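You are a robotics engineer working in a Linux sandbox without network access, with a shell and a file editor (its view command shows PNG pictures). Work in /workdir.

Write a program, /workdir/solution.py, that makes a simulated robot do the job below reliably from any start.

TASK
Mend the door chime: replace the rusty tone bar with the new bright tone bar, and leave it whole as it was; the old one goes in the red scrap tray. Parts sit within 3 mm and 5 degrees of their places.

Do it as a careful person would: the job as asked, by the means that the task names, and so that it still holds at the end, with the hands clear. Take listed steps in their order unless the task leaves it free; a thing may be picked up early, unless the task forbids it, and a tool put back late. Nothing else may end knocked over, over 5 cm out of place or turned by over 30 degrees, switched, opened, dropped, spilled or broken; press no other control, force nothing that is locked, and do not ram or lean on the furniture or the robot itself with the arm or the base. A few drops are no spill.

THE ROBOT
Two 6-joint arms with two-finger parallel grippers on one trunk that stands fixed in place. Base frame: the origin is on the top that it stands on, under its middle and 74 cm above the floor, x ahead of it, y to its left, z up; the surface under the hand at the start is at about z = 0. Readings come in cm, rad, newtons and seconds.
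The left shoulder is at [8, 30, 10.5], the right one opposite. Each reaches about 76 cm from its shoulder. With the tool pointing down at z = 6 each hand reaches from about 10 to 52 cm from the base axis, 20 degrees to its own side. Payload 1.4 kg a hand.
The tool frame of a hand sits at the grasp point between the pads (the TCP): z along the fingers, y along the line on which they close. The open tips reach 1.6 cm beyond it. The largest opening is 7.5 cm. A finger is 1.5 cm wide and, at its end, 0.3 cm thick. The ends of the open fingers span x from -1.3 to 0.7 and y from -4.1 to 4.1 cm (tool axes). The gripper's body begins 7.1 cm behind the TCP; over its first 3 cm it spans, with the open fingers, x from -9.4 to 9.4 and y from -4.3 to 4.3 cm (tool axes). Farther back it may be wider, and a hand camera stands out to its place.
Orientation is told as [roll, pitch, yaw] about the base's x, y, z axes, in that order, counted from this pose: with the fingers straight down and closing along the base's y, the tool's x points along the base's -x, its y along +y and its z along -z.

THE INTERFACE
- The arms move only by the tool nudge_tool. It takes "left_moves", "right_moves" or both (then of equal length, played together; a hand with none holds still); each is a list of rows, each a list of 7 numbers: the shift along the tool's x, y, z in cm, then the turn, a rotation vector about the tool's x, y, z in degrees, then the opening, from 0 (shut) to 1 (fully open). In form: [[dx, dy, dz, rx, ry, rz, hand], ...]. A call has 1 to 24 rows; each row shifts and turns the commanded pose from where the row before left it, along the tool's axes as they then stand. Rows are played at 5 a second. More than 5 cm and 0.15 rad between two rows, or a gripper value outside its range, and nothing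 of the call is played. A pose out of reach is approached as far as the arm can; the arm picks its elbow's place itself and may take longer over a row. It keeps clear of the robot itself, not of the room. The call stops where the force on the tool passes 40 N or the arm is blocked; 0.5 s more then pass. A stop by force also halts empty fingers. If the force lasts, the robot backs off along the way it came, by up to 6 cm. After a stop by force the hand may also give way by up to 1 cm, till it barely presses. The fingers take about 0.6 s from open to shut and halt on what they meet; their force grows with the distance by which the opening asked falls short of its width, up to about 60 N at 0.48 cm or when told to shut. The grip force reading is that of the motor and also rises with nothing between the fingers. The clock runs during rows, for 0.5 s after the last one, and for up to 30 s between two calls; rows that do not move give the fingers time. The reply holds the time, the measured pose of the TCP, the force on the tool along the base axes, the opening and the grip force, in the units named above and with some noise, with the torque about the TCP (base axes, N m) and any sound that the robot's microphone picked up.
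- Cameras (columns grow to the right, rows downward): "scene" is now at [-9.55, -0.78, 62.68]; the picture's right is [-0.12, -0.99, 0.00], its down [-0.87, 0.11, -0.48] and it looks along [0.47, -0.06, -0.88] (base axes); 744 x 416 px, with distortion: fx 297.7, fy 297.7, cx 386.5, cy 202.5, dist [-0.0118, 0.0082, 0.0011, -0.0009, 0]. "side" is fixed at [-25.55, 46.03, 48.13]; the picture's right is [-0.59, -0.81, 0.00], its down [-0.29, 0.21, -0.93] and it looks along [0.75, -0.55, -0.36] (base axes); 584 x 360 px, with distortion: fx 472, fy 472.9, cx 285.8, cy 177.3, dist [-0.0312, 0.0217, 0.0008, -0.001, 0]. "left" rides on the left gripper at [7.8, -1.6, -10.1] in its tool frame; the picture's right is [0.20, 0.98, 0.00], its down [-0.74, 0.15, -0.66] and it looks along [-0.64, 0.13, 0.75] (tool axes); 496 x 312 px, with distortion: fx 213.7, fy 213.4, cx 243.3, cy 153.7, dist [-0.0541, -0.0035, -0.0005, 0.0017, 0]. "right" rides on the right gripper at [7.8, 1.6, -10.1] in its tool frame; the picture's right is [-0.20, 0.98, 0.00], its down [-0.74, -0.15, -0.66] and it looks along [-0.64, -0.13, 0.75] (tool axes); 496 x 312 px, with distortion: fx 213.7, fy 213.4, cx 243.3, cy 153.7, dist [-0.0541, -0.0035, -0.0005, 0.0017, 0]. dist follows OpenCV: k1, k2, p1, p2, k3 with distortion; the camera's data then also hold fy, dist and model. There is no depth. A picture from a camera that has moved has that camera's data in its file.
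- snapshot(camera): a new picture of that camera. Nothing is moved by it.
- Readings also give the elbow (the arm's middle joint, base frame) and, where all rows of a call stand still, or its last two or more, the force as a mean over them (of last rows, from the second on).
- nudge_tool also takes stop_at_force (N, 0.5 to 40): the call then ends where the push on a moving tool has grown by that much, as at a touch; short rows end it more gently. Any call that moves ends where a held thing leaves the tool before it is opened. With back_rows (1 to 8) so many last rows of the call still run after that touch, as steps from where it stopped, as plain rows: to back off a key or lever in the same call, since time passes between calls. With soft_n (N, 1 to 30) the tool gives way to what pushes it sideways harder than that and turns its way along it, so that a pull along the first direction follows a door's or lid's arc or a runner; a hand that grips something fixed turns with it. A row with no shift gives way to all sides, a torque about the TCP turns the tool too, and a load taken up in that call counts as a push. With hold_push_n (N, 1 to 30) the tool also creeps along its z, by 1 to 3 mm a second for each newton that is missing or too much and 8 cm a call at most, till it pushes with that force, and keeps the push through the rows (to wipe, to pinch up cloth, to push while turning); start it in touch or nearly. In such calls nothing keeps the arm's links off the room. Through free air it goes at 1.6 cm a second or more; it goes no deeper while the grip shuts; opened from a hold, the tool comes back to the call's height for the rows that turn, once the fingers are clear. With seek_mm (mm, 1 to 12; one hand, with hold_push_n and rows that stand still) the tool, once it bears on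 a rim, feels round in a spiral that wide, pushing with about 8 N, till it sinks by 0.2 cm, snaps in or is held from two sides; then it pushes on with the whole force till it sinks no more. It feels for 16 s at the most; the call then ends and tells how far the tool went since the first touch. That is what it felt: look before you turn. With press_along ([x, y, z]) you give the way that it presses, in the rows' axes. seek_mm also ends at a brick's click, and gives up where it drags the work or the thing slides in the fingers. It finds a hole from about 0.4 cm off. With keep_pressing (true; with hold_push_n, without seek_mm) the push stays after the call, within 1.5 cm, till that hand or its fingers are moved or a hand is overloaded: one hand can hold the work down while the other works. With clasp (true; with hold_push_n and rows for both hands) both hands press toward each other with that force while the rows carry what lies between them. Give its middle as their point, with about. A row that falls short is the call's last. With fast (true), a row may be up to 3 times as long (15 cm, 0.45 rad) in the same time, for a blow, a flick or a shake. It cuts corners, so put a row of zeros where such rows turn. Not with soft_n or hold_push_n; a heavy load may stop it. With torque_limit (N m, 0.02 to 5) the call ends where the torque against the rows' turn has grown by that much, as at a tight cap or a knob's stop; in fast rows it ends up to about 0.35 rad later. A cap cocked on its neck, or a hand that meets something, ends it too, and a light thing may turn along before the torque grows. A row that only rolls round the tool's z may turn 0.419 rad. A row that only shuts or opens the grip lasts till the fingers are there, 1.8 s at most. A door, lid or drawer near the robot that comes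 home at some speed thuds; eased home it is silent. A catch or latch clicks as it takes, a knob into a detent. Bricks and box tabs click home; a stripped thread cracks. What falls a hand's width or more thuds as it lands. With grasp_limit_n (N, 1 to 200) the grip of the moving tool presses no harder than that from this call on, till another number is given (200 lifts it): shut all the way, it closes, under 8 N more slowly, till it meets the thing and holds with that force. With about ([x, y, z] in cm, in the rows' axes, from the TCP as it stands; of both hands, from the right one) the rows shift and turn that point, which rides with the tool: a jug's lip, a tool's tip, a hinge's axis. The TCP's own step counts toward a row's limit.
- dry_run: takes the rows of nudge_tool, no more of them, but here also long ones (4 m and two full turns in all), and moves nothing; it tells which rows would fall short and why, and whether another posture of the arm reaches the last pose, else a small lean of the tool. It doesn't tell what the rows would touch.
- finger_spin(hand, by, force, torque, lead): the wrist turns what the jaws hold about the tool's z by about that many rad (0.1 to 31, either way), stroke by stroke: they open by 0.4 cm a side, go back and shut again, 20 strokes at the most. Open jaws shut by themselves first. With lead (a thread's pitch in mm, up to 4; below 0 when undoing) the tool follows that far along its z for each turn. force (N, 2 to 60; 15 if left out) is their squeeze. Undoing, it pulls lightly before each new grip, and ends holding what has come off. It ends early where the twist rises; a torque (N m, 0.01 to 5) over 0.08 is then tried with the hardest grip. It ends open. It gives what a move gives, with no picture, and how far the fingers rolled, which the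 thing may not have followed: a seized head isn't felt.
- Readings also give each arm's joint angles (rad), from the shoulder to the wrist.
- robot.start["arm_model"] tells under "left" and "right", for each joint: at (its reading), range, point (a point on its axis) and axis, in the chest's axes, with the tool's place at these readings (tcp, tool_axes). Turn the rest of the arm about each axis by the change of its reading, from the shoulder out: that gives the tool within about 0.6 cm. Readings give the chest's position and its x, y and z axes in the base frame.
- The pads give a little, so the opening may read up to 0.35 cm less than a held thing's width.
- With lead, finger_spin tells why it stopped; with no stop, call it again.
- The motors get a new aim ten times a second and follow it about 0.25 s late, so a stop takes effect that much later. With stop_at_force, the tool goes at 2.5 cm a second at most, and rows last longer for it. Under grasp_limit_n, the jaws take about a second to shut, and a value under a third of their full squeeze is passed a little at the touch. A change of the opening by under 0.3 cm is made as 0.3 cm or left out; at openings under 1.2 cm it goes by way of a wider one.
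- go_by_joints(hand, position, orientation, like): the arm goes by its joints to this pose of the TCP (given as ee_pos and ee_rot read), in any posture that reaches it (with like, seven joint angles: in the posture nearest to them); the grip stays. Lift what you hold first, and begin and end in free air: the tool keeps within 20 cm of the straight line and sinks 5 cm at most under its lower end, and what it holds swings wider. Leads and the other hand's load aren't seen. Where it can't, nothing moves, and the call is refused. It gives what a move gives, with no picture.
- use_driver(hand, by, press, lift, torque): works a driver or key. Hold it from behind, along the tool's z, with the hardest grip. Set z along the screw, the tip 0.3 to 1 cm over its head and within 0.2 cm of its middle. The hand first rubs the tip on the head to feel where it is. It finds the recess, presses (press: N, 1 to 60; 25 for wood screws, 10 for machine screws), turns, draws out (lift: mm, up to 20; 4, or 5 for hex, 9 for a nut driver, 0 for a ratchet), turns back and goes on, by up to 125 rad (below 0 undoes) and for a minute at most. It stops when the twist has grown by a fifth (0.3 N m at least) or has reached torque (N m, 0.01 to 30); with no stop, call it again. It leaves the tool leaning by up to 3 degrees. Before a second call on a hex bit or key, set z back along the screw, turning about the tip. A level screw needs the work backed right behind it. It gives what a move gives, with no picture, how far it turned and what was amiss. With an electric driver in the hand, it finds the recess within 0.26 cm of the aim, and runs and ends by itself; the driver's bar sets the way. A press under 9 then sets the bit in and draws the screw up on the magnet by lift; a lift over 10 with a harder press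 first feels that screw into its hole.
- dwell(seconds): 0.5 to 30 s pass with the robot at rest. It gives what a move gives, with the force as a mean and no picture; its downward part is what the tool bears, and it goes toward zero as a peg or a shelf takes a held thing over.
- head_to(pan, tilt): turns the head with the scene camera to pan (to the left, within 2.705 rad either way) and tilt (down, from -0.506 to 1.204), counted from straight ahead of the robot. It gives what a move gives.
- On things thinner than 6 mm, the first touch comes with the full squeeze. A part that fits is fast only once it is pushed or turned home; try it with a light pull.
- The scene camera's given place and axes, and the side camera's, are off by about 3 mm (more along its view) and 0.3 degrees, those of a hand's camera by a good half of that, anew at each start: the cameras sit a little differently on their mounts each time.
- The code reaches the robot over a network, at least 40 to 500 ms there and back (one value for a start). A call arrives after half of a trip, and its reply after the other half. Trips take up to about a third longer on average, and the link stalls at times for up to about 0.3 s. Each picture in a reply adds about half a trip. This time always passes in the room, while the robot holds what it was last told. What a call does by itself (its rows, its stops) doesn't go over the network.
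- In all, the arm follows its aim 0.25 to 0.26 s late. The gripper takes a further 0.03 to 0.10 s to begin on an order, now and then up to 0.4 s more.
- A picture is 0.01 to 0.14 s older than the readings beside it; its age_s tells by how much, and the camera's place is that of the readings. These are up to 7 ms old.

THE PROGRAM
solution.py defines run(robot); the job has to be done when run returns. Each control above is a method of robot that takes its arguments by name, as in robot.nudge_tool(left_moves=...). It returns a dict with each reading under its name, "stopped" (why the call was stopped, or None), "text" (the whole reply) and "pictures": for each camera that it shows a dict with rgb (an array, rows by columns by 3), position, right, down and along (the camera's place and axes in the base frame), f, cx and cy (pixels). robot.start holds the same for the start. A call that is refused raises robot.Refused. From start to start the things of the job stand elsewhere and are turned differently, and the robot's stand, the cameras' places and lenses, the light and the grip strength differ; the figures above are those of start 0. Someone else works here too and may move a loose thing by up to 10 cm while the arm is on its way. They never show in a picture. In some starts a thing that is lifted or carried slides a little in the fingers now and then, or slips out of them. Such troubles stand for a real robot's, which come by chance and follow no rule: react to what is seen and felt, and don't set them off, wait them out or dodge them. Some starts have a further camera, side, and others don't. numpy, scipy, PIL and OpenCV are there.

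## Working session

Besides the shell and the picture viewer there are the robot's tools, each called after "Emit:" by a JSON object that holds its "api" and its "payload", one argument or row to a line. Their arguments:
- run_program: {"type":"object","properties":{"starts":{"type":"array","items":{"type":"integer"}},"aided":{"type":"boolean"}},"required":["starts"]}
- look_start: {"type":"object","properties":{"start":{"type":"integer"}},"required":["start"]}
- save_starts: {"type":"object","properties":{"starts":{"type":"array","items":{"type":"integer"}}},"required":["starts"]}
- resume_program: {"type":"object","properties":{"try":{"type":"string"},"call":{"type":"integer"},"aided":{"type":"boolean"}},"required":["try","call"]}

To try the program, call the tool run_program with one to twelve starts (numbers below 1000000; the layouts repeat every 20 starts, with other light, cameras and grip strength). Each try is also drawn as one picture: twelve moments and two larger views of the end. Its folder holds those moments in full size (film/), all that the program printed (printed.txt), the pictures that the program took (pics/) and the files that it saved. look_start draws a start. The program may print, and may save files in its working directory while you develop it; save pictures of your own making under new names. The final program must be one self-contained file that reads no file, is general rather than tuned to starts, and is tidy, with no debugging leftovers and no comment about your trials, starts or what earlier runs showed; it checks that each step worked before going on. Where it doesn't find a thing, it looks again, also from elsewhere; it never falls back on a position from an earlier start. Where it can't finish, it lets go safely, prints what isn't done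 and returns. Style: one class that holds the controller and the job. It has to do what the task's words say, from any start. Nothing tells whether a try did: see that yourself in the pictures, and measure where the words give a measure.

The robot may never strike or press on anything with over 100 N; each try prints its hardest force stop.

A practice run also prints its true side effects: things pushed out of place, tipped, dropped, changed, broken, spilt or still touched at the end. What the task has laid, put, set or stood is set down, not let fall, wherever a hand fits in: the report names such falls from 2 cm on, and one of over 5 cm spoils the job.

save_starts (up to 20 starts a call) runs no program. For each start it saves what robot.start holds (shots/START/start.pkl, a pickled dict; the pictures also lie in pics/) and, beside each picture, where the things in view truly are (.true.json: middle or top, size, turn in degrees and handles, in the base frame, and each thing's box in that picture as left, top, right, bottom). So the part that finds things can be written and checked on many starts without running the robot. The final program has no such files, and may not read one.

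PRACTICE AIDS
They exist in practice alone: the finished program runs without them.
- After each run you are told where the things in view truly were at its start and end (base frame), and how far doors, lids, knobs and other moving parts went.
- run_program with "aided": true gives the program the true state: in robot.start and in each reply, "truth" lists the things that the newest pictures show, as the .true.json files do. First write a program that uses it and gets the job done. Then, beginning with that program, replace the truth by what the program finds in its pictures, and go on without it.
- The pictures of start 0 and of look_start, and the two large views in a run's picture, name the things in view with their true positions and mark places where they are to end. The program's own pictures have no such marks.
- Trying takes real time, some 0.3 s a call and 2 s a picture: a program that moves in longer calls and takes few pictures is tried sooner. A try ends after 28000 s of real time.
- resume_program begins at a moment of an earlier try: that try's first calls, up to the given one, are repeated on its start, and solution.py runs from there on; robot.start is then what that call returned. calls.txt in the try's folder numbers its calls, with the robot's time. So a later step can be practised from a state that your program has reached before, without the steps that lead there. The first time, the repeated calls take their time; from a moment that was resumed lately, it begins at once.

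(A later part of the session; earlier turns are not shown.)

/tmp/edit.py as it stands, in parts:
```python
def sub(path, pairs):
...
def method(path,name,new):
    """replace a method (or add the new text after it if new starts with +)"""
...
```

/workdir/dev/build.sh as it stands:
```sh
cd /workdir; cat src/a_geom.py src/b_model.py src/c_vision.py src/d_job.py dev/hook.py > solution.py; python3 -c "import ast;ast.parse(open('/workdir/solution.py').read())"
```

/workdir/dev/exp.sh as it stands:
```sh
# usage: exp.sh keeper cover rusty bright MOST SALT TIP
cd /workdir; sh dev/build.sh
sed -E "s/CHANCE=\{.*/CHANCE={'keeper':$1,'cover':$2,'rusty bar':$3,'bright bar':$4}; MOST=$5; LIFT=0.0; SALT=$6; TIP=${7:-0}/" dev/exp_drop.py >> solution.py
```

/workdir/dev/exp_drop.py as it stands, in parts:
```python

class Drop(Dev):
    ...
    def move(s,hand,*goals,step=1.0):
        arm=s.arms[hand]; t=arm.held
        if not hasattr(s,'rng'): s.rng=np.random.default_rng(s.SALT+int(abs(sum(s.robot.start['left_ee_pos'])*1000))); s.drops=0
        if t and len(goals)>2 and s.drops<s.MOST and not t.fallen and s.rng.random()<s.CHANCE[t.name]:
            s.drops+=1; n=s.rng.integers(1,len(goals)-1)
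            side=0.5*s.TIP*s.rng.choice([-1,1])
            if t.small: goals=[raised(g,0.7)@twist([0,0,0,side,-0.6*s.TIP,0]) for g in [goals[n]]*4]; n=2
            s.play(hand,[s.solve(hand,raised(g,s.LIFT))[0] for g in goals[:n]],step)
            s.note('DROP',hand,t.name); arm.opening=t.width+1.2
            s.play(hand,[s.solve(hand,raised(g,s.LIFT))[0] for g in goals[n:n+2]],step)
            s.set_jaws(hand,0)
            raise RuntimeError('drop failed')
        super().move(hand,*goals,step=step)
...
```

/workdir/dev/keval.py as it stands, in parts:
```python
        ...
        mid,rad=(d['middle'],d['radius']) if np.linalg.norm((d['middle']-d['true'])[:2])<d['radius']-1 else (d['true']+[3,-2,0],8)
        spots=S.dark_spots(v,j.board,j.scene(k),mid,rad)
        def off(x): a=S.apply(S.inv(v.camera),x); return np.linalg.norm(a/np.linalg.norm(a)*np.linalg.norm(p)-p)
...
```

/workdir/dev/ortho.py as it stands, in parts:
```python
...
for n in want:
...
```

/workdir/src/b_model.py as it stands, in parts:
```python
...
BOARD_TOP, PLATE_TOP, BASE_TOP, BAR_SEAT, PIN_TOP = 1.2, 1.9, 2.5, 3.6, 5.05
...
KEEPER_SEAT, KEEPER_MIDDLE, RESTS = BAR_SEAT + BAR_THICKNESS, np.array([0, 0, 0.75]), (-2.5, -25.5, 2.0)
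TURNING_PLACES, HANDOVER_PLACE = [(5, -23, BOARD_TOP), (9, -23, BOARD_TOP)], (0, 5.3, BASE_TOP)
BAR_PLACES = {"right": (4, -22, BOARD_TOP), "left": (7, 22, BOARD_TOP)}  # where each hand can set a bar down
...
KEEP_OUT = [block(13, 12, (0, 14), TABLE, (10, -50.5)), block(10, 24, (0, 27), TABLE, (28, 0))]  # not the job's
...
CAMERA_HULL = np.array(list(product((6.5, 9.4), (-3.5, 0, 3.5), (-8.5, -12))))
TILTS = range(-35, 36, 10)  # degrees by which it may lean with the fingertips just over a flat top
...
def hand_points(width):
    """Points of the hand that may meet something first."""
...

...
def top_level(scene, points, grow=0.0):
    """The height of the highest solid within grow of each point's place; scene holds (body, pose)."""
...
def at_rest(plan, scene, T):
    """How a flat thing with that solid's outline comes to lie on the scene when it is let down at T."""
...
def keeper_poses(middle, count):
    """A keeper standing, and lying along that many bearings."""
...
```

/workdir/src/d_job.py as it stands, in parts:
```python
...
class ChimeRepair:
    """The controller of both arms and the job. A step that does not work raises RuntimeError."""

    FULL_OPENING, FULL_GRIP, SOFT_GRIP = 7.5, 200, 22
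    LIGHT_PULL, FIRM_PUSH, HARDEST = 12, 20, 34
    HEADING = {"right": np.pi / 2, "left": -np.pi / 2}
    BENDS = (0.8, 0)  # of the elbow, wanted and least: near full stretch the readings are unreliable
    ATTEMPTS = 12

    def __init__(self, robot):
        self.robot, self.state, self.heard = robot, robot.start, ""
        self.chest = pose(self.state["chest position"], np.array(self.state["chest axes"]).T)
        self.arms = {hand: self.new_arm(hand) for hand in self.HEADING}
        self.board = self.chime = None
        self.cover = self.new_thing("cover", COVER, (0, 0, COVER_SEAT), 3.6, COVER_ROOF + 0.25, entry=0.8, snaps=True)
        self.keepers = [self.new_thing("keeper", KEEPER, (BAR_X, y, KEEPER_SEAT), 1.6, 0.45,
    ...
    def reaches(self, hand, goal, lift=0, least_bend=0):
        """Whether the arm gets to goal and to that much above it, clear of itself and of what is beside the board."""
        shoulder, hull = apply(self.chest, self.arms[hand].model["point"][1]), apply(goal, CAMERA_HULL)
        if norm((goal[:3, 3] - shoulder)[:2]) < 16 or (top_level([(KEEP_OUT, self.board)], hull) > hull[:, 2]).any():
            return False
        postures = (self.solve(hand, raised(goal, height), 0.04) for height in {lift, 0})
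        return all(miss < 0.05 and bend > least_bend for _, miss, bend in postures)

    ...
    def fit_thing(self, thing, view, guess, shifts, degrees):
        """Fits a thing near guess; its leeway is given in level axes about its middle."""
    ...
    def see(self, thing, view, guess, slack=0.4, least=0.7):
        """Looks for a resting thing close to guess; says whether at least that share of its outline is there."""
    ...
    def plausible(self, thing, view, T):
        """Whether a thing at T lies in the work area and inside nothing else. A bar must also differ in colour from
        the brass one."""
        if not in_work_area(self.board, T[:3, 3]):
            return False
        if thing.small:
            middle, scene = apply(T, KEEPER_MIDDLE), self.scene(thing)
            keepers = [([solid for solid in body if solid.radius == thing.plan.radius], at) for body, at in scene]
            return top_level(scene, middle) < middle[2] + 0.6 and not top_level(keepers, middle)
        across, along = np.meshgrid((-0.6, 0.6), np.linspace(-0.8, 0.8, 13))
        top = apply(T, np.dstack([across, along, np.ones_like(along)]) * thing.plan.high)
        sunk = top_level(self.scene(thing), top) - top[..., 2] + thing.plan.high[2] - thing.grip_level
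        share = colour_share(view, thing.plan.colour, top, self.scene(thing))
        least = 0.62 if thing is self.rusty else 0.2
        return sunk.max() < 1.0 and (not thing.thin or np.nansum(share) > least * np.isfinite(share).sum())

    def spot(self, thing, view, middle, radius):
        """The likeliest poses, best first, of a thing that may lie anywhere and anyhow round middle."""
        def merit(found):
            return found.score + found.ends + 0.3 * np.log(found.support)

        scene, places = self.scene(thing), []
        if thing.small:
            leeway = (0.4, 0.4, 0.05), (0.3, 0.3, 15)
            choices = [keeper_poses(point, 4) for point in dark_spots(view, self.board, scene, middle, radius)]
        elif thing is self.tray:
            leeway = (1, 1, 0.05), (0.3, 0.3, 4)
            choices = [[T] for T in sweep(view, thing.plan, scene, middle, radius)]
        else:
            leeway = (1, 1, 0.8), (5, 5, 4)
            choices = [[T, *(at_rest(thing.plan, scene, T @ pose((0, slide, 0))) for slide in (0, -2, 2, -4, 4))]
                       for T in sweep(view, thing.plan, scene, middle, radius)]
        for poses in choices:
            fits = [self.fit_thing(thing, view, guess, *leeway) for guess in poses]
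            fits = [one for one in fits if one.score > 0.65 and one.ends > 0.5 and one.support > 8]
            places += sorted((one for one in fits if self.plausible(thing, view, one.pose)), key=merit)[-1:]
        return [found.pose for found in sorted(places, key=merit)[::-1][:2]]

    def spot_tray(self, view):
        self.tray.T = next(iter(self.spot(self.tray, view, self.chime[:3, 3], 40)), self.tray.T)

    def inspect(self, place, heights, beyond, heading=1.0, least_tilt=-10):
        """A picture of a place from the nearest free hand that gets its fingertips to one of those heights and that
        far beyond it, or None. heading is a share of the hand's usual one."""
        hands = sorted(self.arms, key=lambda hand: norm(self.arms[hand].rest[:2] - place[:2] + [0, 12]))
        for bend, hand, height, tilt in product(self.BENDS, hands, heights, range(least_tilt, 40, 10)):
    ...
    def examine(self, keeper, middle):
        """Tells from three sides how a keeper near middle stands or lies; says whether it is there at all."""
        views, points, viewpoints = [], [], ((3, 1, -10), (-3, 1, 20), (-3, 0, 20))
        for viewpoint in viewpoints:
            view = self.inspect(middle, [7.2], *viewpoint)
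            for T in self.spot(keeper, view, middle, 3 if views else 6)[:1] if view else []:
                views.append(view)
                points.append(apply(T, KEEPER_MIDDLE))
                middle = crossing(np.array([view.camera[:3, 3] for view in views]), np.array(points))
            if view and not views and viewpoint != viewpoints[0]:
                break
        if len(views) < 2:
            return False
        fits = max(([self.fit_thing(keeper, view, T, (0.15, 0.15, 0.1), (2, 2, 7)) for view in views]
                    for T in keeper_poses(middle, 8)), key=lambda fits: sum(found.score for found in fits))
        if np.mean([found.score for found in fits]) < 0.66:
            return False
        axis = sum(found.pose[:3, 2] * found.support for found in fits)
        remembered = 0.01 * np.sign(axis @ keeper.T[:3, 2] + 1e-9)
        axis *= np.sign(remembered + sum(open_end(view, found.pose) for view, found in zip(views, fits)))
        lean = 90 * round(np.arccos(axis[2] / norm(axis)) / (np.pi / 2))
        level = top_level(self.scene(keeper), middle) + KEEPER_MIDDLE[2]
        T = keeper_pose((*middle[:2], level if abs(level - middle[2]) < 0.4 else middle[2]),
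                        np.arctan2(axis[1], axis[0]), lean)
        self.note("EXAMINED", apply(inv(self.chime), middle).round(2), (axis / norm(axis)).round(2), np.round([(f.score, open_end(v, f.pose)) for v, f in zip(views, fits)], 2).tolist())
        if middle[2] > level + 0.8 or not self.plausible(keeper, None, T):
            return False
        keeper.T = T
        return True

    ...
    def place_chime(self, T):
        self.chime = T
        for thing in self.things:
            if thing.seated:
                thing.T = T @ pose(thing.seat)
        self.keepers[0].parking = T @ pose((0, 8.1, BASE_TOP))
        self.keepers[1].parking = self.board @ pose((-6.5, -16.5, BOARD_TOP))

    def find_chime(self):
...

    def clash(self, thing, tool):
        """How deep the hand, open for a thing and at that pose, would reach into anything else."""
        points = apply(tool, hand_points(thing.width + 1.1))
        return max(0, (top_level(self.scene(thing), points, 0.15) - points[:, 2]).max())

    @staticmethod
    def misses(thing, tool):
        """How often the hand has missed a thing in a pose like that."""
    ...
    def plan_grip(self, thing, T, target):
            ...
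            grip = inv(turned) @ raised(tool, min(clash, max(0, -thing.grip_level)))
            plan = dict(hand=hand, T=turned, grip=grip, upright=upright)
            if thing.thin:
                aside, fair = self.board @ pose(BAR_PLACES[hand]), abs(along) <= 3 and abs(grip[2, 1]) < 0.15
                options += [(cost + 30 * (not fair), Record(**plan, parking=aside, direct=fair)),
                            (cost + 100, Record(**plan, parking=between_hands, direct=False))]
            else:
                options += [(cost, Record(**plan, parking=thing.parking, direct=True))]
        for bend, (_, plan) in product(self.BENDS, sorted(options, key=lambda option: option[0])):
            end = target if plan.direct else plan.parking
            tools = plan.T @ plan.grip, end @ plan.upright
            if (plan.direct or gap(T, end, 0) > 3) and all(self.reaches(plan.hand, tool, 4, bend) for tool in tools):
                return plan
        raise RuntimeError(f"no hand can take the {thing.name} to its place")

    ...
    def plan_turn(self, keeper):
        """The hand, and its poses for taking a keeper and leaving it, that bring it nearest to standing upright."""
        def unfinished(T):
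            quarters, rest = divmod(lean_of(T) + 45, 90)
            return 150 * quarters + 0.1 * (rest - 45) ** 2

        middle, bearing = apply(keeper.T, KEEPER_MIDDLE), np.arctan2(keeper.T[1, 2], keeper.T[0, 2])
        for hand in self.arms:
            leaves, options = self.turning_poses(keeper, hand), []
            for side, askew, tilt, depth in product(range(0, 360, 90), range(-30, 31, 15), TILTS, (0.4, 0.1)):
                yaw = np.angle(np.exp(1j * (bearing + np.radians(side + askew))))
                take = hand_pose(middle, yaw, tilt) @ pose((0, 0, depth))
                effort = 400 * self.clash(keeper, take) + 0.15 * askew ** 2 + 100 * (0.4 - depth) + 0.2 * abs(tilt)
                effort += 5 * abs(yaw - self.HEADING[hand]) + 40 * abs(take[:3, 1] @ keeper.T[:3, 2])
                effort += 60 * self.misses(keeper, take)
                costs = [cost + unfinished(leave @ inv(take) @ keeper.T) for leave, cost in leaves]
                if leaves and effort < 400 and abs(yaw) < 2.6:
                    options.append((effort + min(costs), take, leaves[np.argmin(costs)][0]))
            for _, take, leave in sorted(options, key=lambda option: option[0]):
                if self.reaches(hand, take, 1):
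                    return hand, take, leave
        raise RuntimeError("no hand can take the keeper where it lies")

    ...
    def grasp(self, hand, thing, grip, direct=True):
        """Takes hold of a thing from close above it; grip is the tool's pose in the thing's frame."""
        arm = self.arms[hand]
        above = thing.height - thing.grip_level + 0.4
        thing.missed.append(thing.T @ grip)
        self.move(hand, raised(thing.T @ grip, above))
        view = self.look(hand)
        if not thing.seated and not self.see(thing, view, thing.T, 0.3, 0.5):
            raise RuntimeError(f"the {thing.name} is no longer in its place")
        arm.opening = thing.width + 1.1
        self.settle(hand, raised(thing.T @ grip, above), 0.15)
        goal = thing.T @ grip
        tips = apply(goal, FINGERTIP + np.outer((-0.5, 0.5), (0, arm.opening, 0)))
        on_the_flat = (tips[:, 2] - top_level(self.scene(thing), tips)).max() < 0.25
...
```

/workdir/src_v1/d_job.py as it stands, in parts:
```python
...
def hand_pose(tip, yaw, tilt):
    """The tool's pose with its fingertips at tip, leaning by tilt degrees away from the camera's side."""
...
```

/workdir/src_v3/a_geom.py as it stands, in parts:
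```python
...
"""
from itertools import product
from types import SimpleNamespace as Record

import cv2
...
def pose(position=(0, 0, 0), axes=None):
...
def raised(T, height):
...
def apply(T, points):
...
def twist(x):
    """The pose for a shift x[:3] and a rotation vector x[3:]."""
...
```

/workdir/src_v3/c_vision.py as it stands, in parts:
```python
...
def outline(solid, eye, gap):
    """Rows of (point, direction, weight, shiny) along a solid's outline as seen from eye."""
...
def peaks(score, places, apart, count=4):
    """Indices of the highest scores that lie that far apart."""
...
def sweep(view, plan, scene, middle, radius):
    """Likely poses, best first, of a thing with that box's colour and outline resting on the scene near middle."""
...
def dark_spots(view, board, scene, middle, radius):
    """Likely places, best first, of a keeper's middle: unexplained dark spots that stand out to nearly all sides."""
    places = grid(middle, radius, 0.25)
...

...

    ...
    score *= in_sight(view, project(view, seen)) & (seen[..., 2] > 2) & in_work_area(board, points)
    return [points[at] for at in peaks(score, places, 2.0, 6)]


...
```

```bash
cd /workdir && cp -r src src_v4 && python3 - <<'E'
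import sys; sys.path.insert(0,'dev')
from edit import *
sub('src/c_vision.py',[
('''    """Likely places, best first, of a keeper's middle: unexplained dark spots that stand out to nearly all sides."""''',
 '''    """Likely places of a keeper's middle, each with a score up to 1: unexplained dark spots that stand out to nearly
    all sides."""'''),
("    return [points[at] for at in peaks(score, places, 2.0, 6)]","    return [(points[at], score[at]) for at in peaks(score, places, 2.0, 6)]")])
J='src/d_job.py'
sub(J,[
("    BENDS = (0.8, 0)  # of the elbow, wanted and least: near full stretch the readings are unreliable\n",
 "    BENDS = (0.8, 0)  # of the elbow, wanted and least: near full stretch the readings are unreliable\n"
 "    MOST_BEND = 2.3  # beyond it the hand may meet its own arm\n"),
("        return all(miss < 0.05 and bend > least_bend for _, miss, bend in postures)",
 "        return all(miss < 0.05 and least_bend < bend < self.MOST_BEND for _, miss, bend in postures)"),
('''        shoulder, hull = apply(self.chest, self.arms[hand].model["point"][1]), apply(goal, CAMERA_HULL)
        if norm((goal[:3, 3] - shoulder)[:2]) < 16 or (top_level([(KEEP_OUT, self.board)], hull) > hull[:, 2]).any():
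''','''        hull = apply(goal, CAMERA_HULL)
        if (top_level([(KEEP_OUT, self.board)], hull) > hull[:, 2]).any():
'''),
("            return top_level(scene, middle) < middle[2] + 0.6 and not top_level(keepers, middle)",
 "            return top_level(scene, middle) < middle[2] + 0.6 and not top_level(keepers, middle, 0.3)"),
("        if np.mean([found.score for found in fits]) < 0.66:\n",
 "        if (np.mean([(found.score, found.support) for found in fits], axis=0) < (0.66, 24)).all():\n"),
("        if not thing.seated and not self.see(thing, view, thing.T, 0.3, 0.5):",
 "        if not (thing.seated or self.see(thing, view, thing.T, 0.3, 0.5) or thing.fallen):"),
])
method(J,'spot','''
    def spot(self, thing, view, middle, radius):
        """The likeliest poses, best first, of a thing that may lie anywhere and anyhow round middle."""
        def merit(found):
            return found.score + found.ends + 0.3 * np.log(found.support)

        scene, places = self.scene(thing), []
        if thing is self.tray:
            leeway = (1, 1, 0.05), (0.3, 0.3, 4)
        else:
            leeway = (1, 1, 0.8), (5, 5, 4)
        for T in sweep(view, thing.plan, scene, middle, radius):
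            slides = () if thing is self.tray else (0, -2, 2, -4, 4)
            poses = [T, *(at_rest(thing.plan, scene, T @ pose((0, slide, 0))) for slide in slides)]
            fits = [self.fit_thing(thing, view, guess, *leeway) for guess in poses]
            fits = [one for one in fits if one.score > 0.65 and one.ends > 0.5 and one.support > 8]
            places += sorted((one for one in fits if self.plausible(thing, view, one.pose)), key=merit)[-1:]
        return [found.pose for found in sorted(places, key=merit)[::-1][:2]]

    def spot_keeper(self, keeper, view, middle, radius):
        """The same for a keeper, which is told by its darkness as well as by its outline."""
        places = []
        for point, darkness in dark_spots(view, self.board, self.scene(keeper), middle, radius):
            fits = [self.fit_thing(keeper, view, T, (0.4, 0.4, 0.05), (0.3, 0.3, 15)) for T in keeper_poses(point, 4)]
            rated = [(one.support + 14 * darkness + 10 * one.score, one) for one in fits]
            rated = [(merit, one.pose) for merit, one in rated if merit > (30 if one.score > 0.65 else 36)]
            places += sorted((each for each in rated if self.plausible(keeper, view, each[1])), key=itemgetter(0))[-1:]
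        return [T for _, T in sorted(places, key=itemgetter(0))[::-1][:2]]
''')
s=open(J).read()
s=s.replace('''        scene, places = self.scene(thing), []
        if thing is self.tray:
            leeway = (1, 1, 0.05), (0.3, 0.3, 4)
        else:
            leeway = (1, 1, 0.8), (5, 5, 4)
        for T in sweep(view, thing.plan, scene, middle, radius):
            slides = () if thing is self.tray else (0, -2, 2, -4, 4)
''','''        if thing.small:
            return self.spot_keeper(thing, view, middle, radius)
        scene, places = self.scene(thing), []
        if thing is self.tray:
            leeway, slides = ((1, 1, 0.05), (0.3, 0.3, 4)), ()
        else:
            leeway, slides = ((1, 1, 0.8), (5, 5, 4)), (0, -2, 2, -4, 4)
        for T in sweep(view, thing.plan, scene, middle, radius):
''')
open(J,'w').write(s)
sub('src/a_geom.py',[("from itertools import product\n","from itertools import product\nfrom operator import itemgetter\n")])
sub(J,[
('''    def clash(self, thing, tool):
        """How deep the hand, open for a thing and at that pose, would reach into anything else."""
        points = apply(tool, hand_points(thing.width + 1.1))
        return max(0, (top_level(self.scene(thing), points, 0.15) - points[:, 2]).max())
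''','''    def clash(self, thing, tool, margin=0.15):
        """How deep the hand, open for a thing and at that pose, would reach into anything else."""
        points = apply(tool, hand_points(thing.width + 1.1))
        return max(0, (top_level(self.scene(thing), points, margin) - points[:, 2]).max())
'''),
('''            for side, askew, tilt, depth in product(range(0, 360, 90), range(-30, 31, 15), TILTS, (0.4, 0.1)):
                yaw = np.angle(np.exp(1j * (bearing + np.radians(side + askew))))
                take = hand_pose(middle, yaw, tilt) @ pose((0, 0, depth))
                effort = 400 * self.clash(keeper, take) + 0.15 * askew ** 2 + 100 * (0.4 - depth) + 0.2 * abs(tilt)
                effort += 5 * abs(yaw - self.HEADING[hand]) + 40 * abs(take[:3, 1] @ keeper.T[:3, 2])
                effort += 60 * self.misses(keeper, take)
                costs = [cost + unfinished(leave @ inv(take) @ keeper.T) for leave, cost in leaves]
                if leaves and effort < 400 and abs(yaw) < 2.6:
                    options.append((effort + min(costs), take, leaves[np.argmin(costs)][0]))
            for _, take, leave in sorted(options, key=lambda option: option[0]):
''','''            for side, askew, tilt, depth, aside in product(range(0, 360, 90), range(-30, 31, 15), TILTS, (0.4, 0.1),
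                                                           (0, -0.35, 0.35)):
                yaw = np.angle(np.exp(1j * (bearing + np.radians(side + askew))))
                take = hand_pose(middle, yaw, tilt) @ pose((aside, 0, depth))
                effort = 400 * self.clash(keeper, take) + 60 * self.misses(keeper, take)
                effort += 0.15 * askew ** 2 + 100 * (0.4 - depth) + 50 * abs(aside) + 0.2 * abs(tilt)
                effort += 5 * abs(yaw - self.HEADING[hand]) + 40 * abs(take[:3, 1] @ keeper.T[:3, 2])
                if leaves and effort < 600 and abs(yaw) < 2.6:
                    effort += 60 * self.clash(keeper, take, 0.45)
                    costs = [cost + unfinished(leave @ inv(take) @ keeper.T) for leave, cost in leaves]
                    options.append((effort + min(costs), take, leaves[np.argmin(costs)][0]))
            for _, take, leave in sorted(options, key=itemgetter(0)):
'''),
("sorted(options, key=lambda option: option[0])):\n            end","sorted(options, key=itemgetter(0))):\n            end"),
])
E
sed -i 's/spots=S.dark_spots(v,j.board,j.scene(k),mid,rad)/spots=[x for x,_ in S.dark_spots(v,j.board,j.scene(k),mid,rad)]/' dev/keval.py
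sh dev/build.sh; cat dev/t10.py dev/t3.py; (OMP_NUM_THREADS=1 python3 dev/keval.py 02 | tail -1 > /tmp/o1; OMP_NUM_THREADS=1 python3 dev/t3.py > /tmp/o3 2>&1) & OMP_NUM_THREADS=1 python3 dev/keval.py 033 > /tmp/o2; wait; cat /tmp/o1; tail -1 /tmp/o2; cut -c1-200 /tmp/o3
```

```text
import sys,pickle,time; sys.path.insert(0,'/workdir/dev')
from replay import *
S=module('/workdir/solution.py')
class R:
    class Refused(Exception): pass
eul=lambda T: np.round(S.Rotation.from_matrix(T[:3,:3]@S.FINGERS_DOWN).as_euler('ZXY',degrees=True)*[1,1,-1])
for n in (0,2,8,12):
    r=R(); r.start=pickle.load(open(f'shots/{n}/start.pkl','rb')); j=S.ChimeRepair(r); j.prepare()
    for t in (j.cover,*j.keepers): t.T=t.parking; t.seated=False
    j.rusty.seated=False; j.rusty.T=j.tray.T@S.pose((0,0,.3))
    print(n,np.round(j.chime[:2,3],1))
    for y in (-4,-2.5,-1,0,1.5,3,4.5):
      for b in (j.bright,):
        b.T=j.chime@S.pose((-2.2,y,3.1))@S.twist([0,0,0,0,-np.radians(28),0]); t0=time.time()
        if y>0: j.rusty.T,b.T,b=b.T,j.chime@S.pose(S.RESTS),j.rusty
        try:
            p=j.plan_grip(b,b.T,j.chime@S.pose(b.seat) if b is j.bright else j.tray.T); T=p.T@p.grip
            print("  y",y,p.hand,p.direct,S.apply(S.inv(j.chime),p.parking[:3,3]).round(),S.apply(S.inv(j.chime)@T,S.FINGERTIP).round(2),eul(T),'clash %.2f'%j.clash(b,T),'%.1fs'%(time.time()-t0))
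        except RuntimeError as e: print('  y',y,e)
        j.rusty.T=j.tray.T@S.pose((0,0,.3))
import sys,pickle,json,time; sys.path.insert(0,'/workdir/dev')
from replay import *
S=module('/workdir/solution.py')
class R:
    class Refused(Exception): pass
for s in range(20):
    r=R(); r.start=pickle.load(open(f'/workdir/shots/{s}/start.pkl','rb'))
    tr={t['name']:t for t in json.load(open(f'/workdir/shots/{s}/pics/000_scene.true.json'))['things'] if 'centre' in t}
    t0=time.time(); j=S.ChimeRepair(r); j.prepare(); t1=time.time()
    out=[s,(j.chime[:2,3]-tr['chime cover']['centre'][:2]).round(2),None if j.tray.T is None else (j.tray.T[:3,3]-tr['red scrap tray']['centre']+[0,0,1.5]).round(2),round(t1-t0,1)]
    C=j.chime
    for th,tg in((j.cover,j.cover.parking),(j.keepers[0],j.keepers[0].parking),(j.keepers[1],j.keepers[1].parking),(j.rusty,C@S.pose((-2,26,1.5))),(j.bright,C@S.pose(j.bright.seat))):
        try:
            p=j.plan_grip(th,th.T,tg); out.append('%s%d/%d'%(p.hand[0],round(np.degrees(np.arccos(-p.grip[2,2]))),round(np.degrees(S.yaw_of(p.T)))))
        except RuntimeError as e: out.append('X')
        if th is j.cover: th.T=tg
        if th.small: th.T=tg
    print(*out,round(time.time()-t1,1),tr['chime cover']['centre'][:2])
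n, among spots, first spot, first fit [64 64 61 62]
n, among spots, first spot, first fit [162 162 161 154]
0 [ 0.16 -0.04] [0.41 0.18 0.  ] 0.8 r5/0 r20/0 r20/0 r30/0 r5/0 1.0 [39.4, -13.0]
1 [0.45 0.07] [ 0.51  0.13 -0.  ] 0.7 r5/0 r20/0 r20/0 r20/0 r5/0 1.0 [34.4, -13.0]
2 [-0.11  0.14] [-0.1   0.16  0.  ] 0.8 r5/0 r20/0 r20/0 r10/0 r5/0 0.9 [34.4, -18.0]
3 [0.01 0.21] [-0.02  0.32  0.  ] 0.7 r5/0 r20/0 r20/0 r30/0 r5/0 1.0 [39.4, -13.0]
4 [0.15 0.16] [0.51 0.42 0.  ] 0.8 r5/0 r20/0 r20/0 r20/0 r5/0 0.9 [34.4, -13.0]
5 [-0.66  0.1 ] [-0.51  0.16  0.  ] 0.7 r5/0 r20/0 r30/0 r20/0 r5/0 0.9 [34.4, -13.0]
6 [0.36 0.08] [0.53 0.18 0.  ] 0.7 r5/0 r20/0 r20/0 r20/0 r5/0 0.9 [34.4, -13.0]
7 [-0.23 -0.18] [-0.3  -0.18  0.  ] 0.7 r5/0 r20/0 r20/0 r10/0 r5/0 0.9 [34.4, -18.0]
8 [ 0.48 -0.12] [ 0.6   0.18 -0.  ] 0.7 r10/0 r20/0 r20/0 l10/0 r5/0 1.1 [39.4, -3.0]
9 [-0.29  0.03] [-0.29  0.02 -0.  ] 0.7 r5/0 r20/0 r25/0 r20/0 r5/0 0.9 [34.4, -13.0]
10 [0.29 0.31] [0.14 0.27 0.  ] 0.7 r5/0 r20/0 r20/0 r20/0 r5/0 0.9 [34.4, -13.0]
11 [0.69 0.17] [0.88 0.22 0.  ] 0.7 r5/0 r20/0 r20/0 r10/0 r5/0 0.9 [34.4, -18.0]
12 [-0.53  0.  ] [-0.42 -0.03  0.  ] 0.7 r5/0 r20/0 r20/0 l15/0 r5/0 1.0 [39.4, -8.0]
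13 [-0.26 -0.49] [ 0.13 -0.27  0.  ] 0.7 r5/0 r20/0 r25/0 r20/0 r5/0 0.9 [34.4, -13.0]
14 [0.26 0.21] [0.33 0.26 0.  ] 0.7 r5/0 r20/0 r20/0 l20/0 r5/0 1.0 [39.4, -8.0]
15 [0.71 0.69] [0.67 0.74 0.  ] 0.7 r5/0 r20/0 r20/0 r25/0 r5/0 0.9 [34.4, -13.0]
16 [0.79 0.15] [1.02 0.25 0.  ] 0.7 r5/0 r20/0 r20/0 r25/0 r5/0 0.9 [34.4, -13.0]
17 [ 0.41 -0.04] [0.6  0.09 0.  ] 0.7 r5/0 r20/0 r20/0 r20/0 r5/0 0.9 [34.4, -13.0]
18 [0.06 0.15] [0.01 0.15 0.  ] 0.7 r5/0 r20/0 r20/0 r20/0 r5/0 0.9 [34.4, -13.0]
19 [ 0.42 -0.32] [ 0.49 -0.31  0.  ] 0.7 r5/0 r20/0 r20/0 r20/0 r5/0 0.9 [34.4, -13.0]
```

```bash
cd /workdir && python3 - <<'E'
import sys; sys.path.insert(0,'dev')
from edit import *
sub('src/d_job.py',[
('''        self.keepers[0].parking = T @ pose((0, 8.1, BASE_TOP))
        self.keepers[1].parking = self.board @ pose((-6.5, -16.5, BOARD_TOP))
''','''        for keeper, place in zip(self.keepers, KEEPER_PLACES):
            keeper.parking = T @ pose(place)
''')])
sub('src/b_model.py',[
("TURNING_PLACES, HANDOVER_PLACE =","KEEPER_PLACES = [(0, 8.1, BASE_TOP), (3.6, -8.3, BASE_TOP)]  # clear of the bars' way and of the board's edge\nTURNING_PLACES, HANDOVER_PLACE =")])
# injector: gentler tilt, made in free air above everything
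s=open('dev/exp_drop.py').read()
s=s.replace("goals=[raised(g,0.7)@twist([0,0,0,side,-0.6*s.TIP,0]) for g in [goals[n]]*4]; n=2","goals=[raised(g,0.5)@twist([0,0,0,0.6*side,0.3*s.TIP,0]) for g in [goals[n]]*4]; n=2")
open('dev/exp_drop.py','w').write(s)
E
sh dev/build.sh; python3 dev/t3.py | cut -c1-100 | sed -n '1,3p;9p;13p'; sh dev/exp.sh 0.6 0 0 0 2 12 1.2
```

```text
0 [ 0.16 -0.04] [0.41 0.18 0.  ] 0.8 r5/0 r20/0 r20/0 r30/0 r5/0 1.4 [39.4, -13.0]
1 [0.45 0.07] [ 0.51  0.13 -0.  ] 0.8 r5/0 r20/0 r20/0 r20/0 r5/0 1.1 [34.4, -13.0]
2 [-0.11  0.14] [-0.1   0.16  0.  ] 0.8 r5/0 r20/0 r20/0 r10/0 r5/0 0.9 [34.4, -18.0]
8 [ 0.48 -0.12] [ 0.6   0.18 -0.  ] 0.7 r10/0 r20/0 r20/0 l10/0 r5/0 1.1 [39.4, -3.0]
12 [-0.53  0.  ] [-0.42 -0.03  0.  ] 0.8 r5/0 r20/0 r20/0 l15/0 r5/0 1.3 [39.4, -8.0]
```

Emit:
{"api": "run_program", "payload": {
  "starts": [34,22,26,48]
}}

```text
start 34: the program ran to its end; ended at 1248 s after 973 calls; force stops 0; side effects: none; picture: runs/034_start34/film.png
truly, at the start (base frame, cm): bright tone bar middle [36.9, -33.5, 2.2], turned -90.0 degrees; chime cover middle [39.4, -8.0, 4.8], turned -90.0 degrees; red scrap tray top [37.4, 18.0, 1.5], turned -90.0 degrees; red scrap tray middle [37.4, 18.0, 2.7], turned -90.0 degrees; chime test plate middle [39.4, -8.0, 3.1], turned -90.0 degrees; chime repair board middle [43.4, -8.0, 1.0], turned -90.0 degrees; orange crew t-shirt middle [49.1, -56.1, 4.6], its own corners (two of the hem, then the upper outer ends) [[53.4, -46.3, 0.2], [51.5, -49.5, 0.2], [45.1, -46.5, 3.1], [46.5, -46.6, 0.4]], the middle of its top edge [47.0, -62.0, 7.9], 12% lying open; door chime leaflet middle [67.3, -8.0, 13.3], turned -90.0 degrees
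truly, at the end (base frame, cm): brass tone bar middle [43.4, -7.9, 3.8], turned -89.0 degrees; bright tone bar middle [35.4, -7.9, 3.8], turned -90.0 degrees; rubber keeper middle [43.4, -4.0, 4.7], turned -90.0 degrees; rubber keeper middle [43.4, -12.0, 4.7], turned -90.0 degrees; rubber keeper middle [35.4, -4.0, 4.7], turned -89.0 degrees; chime cover middle [39.4, -8.0, 4.8], turned -90.0 degrees; rusty tone bar middle [37.2, 18.3, 1.8], turned -90.0 degrees; red scrap tray top [37.4, 18.0, 1.5], turned -90.0 degrees; orange crew t-shirt middle [49.1, -56.1, 4.6], its own corners (two of the hem, then the upper outer ends) [[53.4, -46.3, 0.2], [51.5, -49.5, 0.2], [45.1, -46.5, 3.1], [46.5, -46.6, 0.4]], the middle of its top edge [47.0, -62.0, 7.9], 12% lying open; red scrap tray middle [37.4, 18.0, 2.7], turned -90.0 degrees; chime test plate middle [39.4, -8.0, 3.1], turned -90.0 degrees; chime repair board middle [43.4, -8.0, 1.0], turned -90.0 degrees
The keeper slipped out of the fingers.
The keeper slipped out of the fingers.
The keeper is not where it was set down.
The keeper is not where it was set down.
The keeper is not where it was set down.
The keeper is not where it was set down.
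The keeper is not where it was set down.
The keeper is not where it was set down.
The keeper is not where it was set down.
The keeper is not where it was set down.
The rusty bar slipped out of the fingers.
The fingers missed the keeper.
The chime is mended.

start 22: the program ran to its end; ended at 2479 s after 1610 calls; force stops 0; side effects: none; picture: runs/034_start22/film.png
truly, at the start (base frame, cm): bright tone bar middle [31.9, -43.5, 2.2], turned -90.0 degrees; chime cover middle [34.4, -18.0, 4.8], turned -90.0 degrees; red scrap tray top [32.4, 8.0, 1.5], turned -90.0 degrees; chime test plate middle [34.4, -18.0, 3.1], turned -90.0 degrees; chime repair board middle [38.4, -18.0, 1.0], turned -90.0 degrees; red scrap tray middle [32.4, 8.0, 2.7], turned -90.0 degrees; door chime leaflet middle [62.3, -18.0, 13.3], turned -90.0 degrees; orange crew t-shirt middle [44.1, -66.1, 4.6], its own corners (two of the hem, then the upper outer ends) [[48.4, -56.3, 0.2], [46.5, -59.5, 0.2], [40.1, -56.5, 3.1], [41.5, -56.6, 0.4]], the middle of its top edge [42.0, -72.0, 7.9], 12% lying open
truly, at the end (base frame, cm): brass tone bar middle [38.4, -18.0, 3.8], turned -91.0 degrees; bright tone bar middle [31.9, -43.5, 2.2], turned -90.0 degrees; rubber keeper middle [38.4, -14.0, 4.7], turned -90.0 degrees; rubber keeper middle [38.4, -22.0, 4.7], turned -90.0 degrees; rubber keeper middle [34.5, -10.0, 3.4], turned -85.0 degrees; rubber keeper middle [37.7, -30.1, 2.8], turned 3.0 degrees; chime cover middle [17.0, -6.2, 2.8], turned -90.0 degrees; rusty tone bar middle [30.4, -18.0, 3.8], turned -90.0 degrees; red scrap tray top [32.4, 8.0, 1.5], turned -90.0 degrees; chime test plate middle [34.4, -18.0, 3.1], turned -90.0 degrees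; orange crew t-shirt middle [44.1, -66.2, 4.5], its own corners (two of the hem, then the upper outer ends) [[48.4, -56.3, 0.2], [46.5, -59.5, 0.2], [40.2, -56.5, 3.1], [41.6, -56.5, 0.4]], the middle of its top edge [42.0, -72.2, 7.8], 12% lying open; chime repair board middle [38.4, -18.0, 1.0], turned -90.0 degrees; red scrap tray middle [32.4, 8.0, 2.7], turned -90.0 degrees; door chime leaflet middle [62.3, -18.0, 13.3], turned -90.0 degrees
The keeper slipped out of the fingers.
The keeper slipped out of the fingers.
The keeper is not where it was set down.
The fingers did not get down beside the keeper.
The keeper is not where it was set down.
The keeper is not where it was set down.
The keeper is not where it was set down.
The keeper slipped out of the fingers.
The keeper is not where it was set down.
The keeper is not where it was set down.
The keeper is not where it was set down.
The keeper is not where it was set down.
The keeper is not where it was set down.
The keeper is not where it was set down.
The keeper is not where it was set down.
The keeper is not where it was set down.
The keeper is not where it was set down.
The keeper is not where it was set down.
The keeper is not where it was set down.
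The keeper slipped out of the fingers.
The fingers did not get down beside the keeper.
The keeper is not where it was set down.
Not done: take a keeper off, put the rusty bar in the tray, put the bright bar on, put a keeper on, put a keeper on, put the cover on.

start 26: the program ran to its end; ended at 2358 s after 1565 calls; force stops 0; side effects: none; picture: runs/034_start26/film.png
truly, at the start (base frame, cm): bright tone bar middle [31.9, -38.5, 2.2], turned -90.0 degrees; chime cover middle [34.4, -13.0, 4.8], turned -90.0 degrees; red scrap tray top [32.4, 13.0, 1.5], turned -90.0 degrees; chime test plate middle [34.4, -13.0, 3.1], turned -90.0 degrees; chime repair board middle [38.4, -13.0, 1.0], turned -90.0 degrees; red scrap tray middle [32.4, 13.0, 2.7], turned -90.0 degrees; door chime leaflet middle [63.0, -12.0, 13.3], turned -92.0 degrees; orange crew t-shirt middle [44.1, -61.1, 4.6], its own corners (two of the hem, then the upper outer ends) [[48.4, -51.3, 0.2], [46.5, -54.5, 0.2], [40.1, -51.5, 3.1], [41.5, -51.6, 0.4]], the middle of its top edge [42.0, -67.0, 7.9], 12% lying open
truly, at the end (base frame, cm): brass tone bar middle [38.4, -13.1, 3.8], turned -89.0 degrees; bright tone bar middle [31.9, -38.5, 2.2], turned -90.0 degrees; rubber keeper middle [38.4, -9.0, 4.7], turned -90.0 degrees; rubber keeper middle [38.4, -17.0, 4.7], turned -90.0 degrees; rubber keeper middle [34.5, -4.9, 3.4], turned 155.0 degrees; rubber keeper middle [38.9, -25.6, 2.8], turned -10.0 degrees; chime cover middle [16.7, -6.2, 2.8], turned -90.0 degrees; rusty tone bar middle [30.4, -13.1, 3.8], turned -89.0 degrees; red scrap tray top [32.4, 13.0, 1.5], turned -90.0 degrees; orange crew t-shirt middle [44.1, -61.1, 4.6], its own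 corners (two of the hem, then the upper outer ends) [[48.4, -51.3, 0.2], [46.5, -54.5, 0.2], [40.1, -51.5, 3.1], [41.5, -51.6, 0.4]], the middle of its top edge [42.0, -67.0, 7.9], 12% lying open; red scrap tray middle [32.4, 13.0, 2.7], turned -90.0 degrees; chime test plate middle [34.4, -13.0, 3.1], turned -90.0 degrees; chime repair board middle [38.4, -13.0, 1.0], turned -90.0 degrees; door chime leaflet middle [63.0, -12.0, 13.3], turned -92.0 degrees
The keeper slipped out of the fingers.
The keeper slipped out of the fingers.
The keeper is not where it was set down.
The keeper is not where it was set down.
The keeper is not where it was set down.
The keeper is not where it was set down.
The keeper is not where it was set down.
The keeper is not where it was set down.
The keeper slipped out of the fingers.
The keeper is not where it was set down.
The keeper is not where it was set down.
The keeper is not where it was set down.
The keeper is not where it was set down.
The keeper is not where it was set down.
The keeper is not where it was set down.
The fingers did not get down beside the keeper.
The keeper is not where it was set down.
The keeper is not where it was set down.
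The keeper is not where it was set down.
The keeper is not where it was set down.
The keeper is not where it was set down.
The keeper is not where it was set down.
The keeper slipped out of the fingers.
The keeper is not where it was set down.
Not done: take a keeper off, put the rusty bar in the tray, put the bright bar on, put a keeper on, put a keeper on, put the cover on.

start 48: the program ran to its end; ended at 1304 s after 949 calls; force stops 0; side effects: none; picture: runs/034_start48/film.png
truly, at the start (base frame, cm): bright tone bar middle [36.9, -28.5, 2.2], turned -90.0 degrees; chime cover middle [39.4, -3.0, 4.8], turned -90.0 degrees; red scrap tray top [37.4, 23.0, 1.5], turned -90.0 degrees; red scrap tray middle [37.4, 23.0, 2.7], turned -90.0 degrees; orange crew t-shirt middle [49.1, -51.1, 4.6], its own corners (two of the hem, then the upper outer ends) [[53.4, -41.3, 0.2], [51.5, -44.5, 0.2], [45.1, -41.5, 3.1], [46.5, -41.6, 0.4]], the middle of its top edge [47.0, -57.0, 7.9], 12% lying open; chime test plate middle [39.4, -3.0, 3.1], turned -90.0 degrees; chime repair board middle [43.4, -3.0, 1.0], turned -90.0 degrees; door chime leaflet middle [67.7, -1.0, 13.3], turned -89.0 degrees
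truly, at the end (base frame, cm): bright tone bar middle [35.4, -3.0, 3.8], turned -90.0 degrees; rubber keeper middle [35.4, 1.0, 4.7], turned -91.0 degrees; chime cover middle [39.4, -3.0, 4.8], turned -90.0 degrees; rusty tone bar middle [37.3, 23.3, 1.8], turned -89.0 degrees; red scrap tray top [37.4, 23.0, 1.5], turned -90.0 degrees; orange crew t-shirt middle [49.1, -51.1, 4.6], its own corners (two of the hem, then the upper outer ends) [[53.4, -41.3, 0.2], [51.5, -44.5, 0.2], [45.1, -41.5, 3.1], [46.5, -41.6, 0.4]], the middle of its top edge [47.0, -57.0, 7.9], 12% lying open; red scrap tray middle [37.4, 23.0, 2.7], turned -90.0 degrees; chime test plate middle [39.4, -3.0, 3.1], turned -90.0 degrees; chime repair board middle [43.4, -3.0, 1.0], turned -90.0 degrees
The keeper slipped out of the fingers.
The keeper slipped out of the fingers.
The keeper is not where it was set down.
The keeper is not where it was set down.
The keeper is not where it was set down.
The keeper is not where it was set down.
The keeper is not where it was set down.
The fingers did not get down beside the keeper.
The keeper is not where it was set down.
The fingers missed the keeper.
The fingers missed the keeper.
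The chime is mended.
```

```bash
cd /workdir && n=$(grep -m1 "not where" runs/034_start26/log.txt | awk '{print $1}'); echo $n; awk -v n=$n '$1>=n-14 && $1<=n' runs/034_start26/log.txt | sed -E 's/ lead \[[^]]*\]//' | cut -c1-150; grep EXAM runs/034_start26/log.txt | awk -v n=$n '$1>n' | head -3 | cut -c1-130;  python3 dev/ortho.py 034_start26 2.5 -8.5 3.5 2.5 $(grep " look right" runs/034_start26/log.txt | awk -v n=$n '$1<=n+8{print $1}' | tail -8) >/dev/null
```

```text
241
227 314.1 pull r tip [-4.11 -4.01 4.50] F [-0.5 0.8 -6.1] w 1.50 -6.1 20.9
228 315.3 pull r tip [-4.10 -4.16 4.51] F [-2.4 0.3 -10.3] w 1.50 -10.3 20.3
229   HEARD pop
229 316.6 pull r tip [-4.08 -3.98 6.23] F [-1.0 -1.4 -0.7] w 1.50 -0.7 20.3
230 317.4 move r tip [-4.06 -4.06 6.11] F [1.2 0.3 -0.7] w 1.50 thing [-4.06 -4.01 5.53][0.0 0.1 -0.0] off [0.03 -0.01 -0.12]
232 325.9 move l tip [-3.57 55.57 12.37] F [-0.1 -0.6 -0.1] w 0.00 off [-0.08 -0.07 -0.02]
233 328.8 move r tip [3.58 -8.37 4.36] F [1.1 0.3 5.0] w 1.50 thing [3.58 -8.32 3.78][0.0 -0.3 -0.0] off [-0.03 -0.02 0.58]
234 328.8 look right sc 0.70 sup 110 x [0.02 -0.00 0.08][-0.1 0.1 0.1] g [1.0 0.9 0.9]
234 328.8 see keeper sc 0.46 sup 6 at [3.67 -8.32 3.94][0.2 -0.5 -0.1] x [0.02 0.00 0.07][-0.0 0.0 -0.0]
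235 330.0 sink r tip [3.59 -8.38 4.39] F [-0.1 -0.6 7.1] w 1.50 thing [3.59 -8.33 3.82][0.1 -0.4 -0.1] off [-0.02 -0.03 2.31]
236 330.8 sink r tip [3.61 -8.39 4.37] F [0.5 -0.9 9.5] w 1.50 thing [3.61 -8.34 3.80][0.2 -0.4 -0.1] off [-0.01 -0.04 2.30]
237 331.6 sink r tip [3.58 -8.34 4.35] F [-0.7 -0.5 11.3] w 1.50 thing [3.59 -8.28 3.77][0.2 -0.8 -0.2] off [-0.04 0.01 2.27]
240 335.3 move r tip [3.35 -8.46 6.40] F [-1.0 -0.8 -1.0] w 2.70 off [-0.17 -0.03 -0.48]
241 335.3 look right sc 0.75 sup 138 x [0.03 -0.03 0.04][-0.0 0.0 0.1] g [1.0 1.0 1.0]
241 335.3 see keeper sc 0.31 sup 10 at [4.08 -7.56 2.50][0.0 -0.0 -0.2] x [0.48 0.74 0.00][0.0 -0.0 -0.0]
241 335.3 MISHAP the keeper is not where it was set down
249 350.7 EXAMINED [  4.2  -12.07   2.68] [ 0.28  0.96 -0.  ] [[0.81, 0.0], [0.67, 0.3], [0.71, 0.0]]
278 394.0 EXAMINED [  4.99 -22.81   2.04] [-0.  0.  1.] [[1.0, 0.33], [0.84, 0.1], [0.8, 0.17]]
317 459.6 EXAMINED [  3.95 -11.75   2.76] [-0.64  0.77  0.  ] [[0.59, 0.16], [0.69, 0.05]]
```

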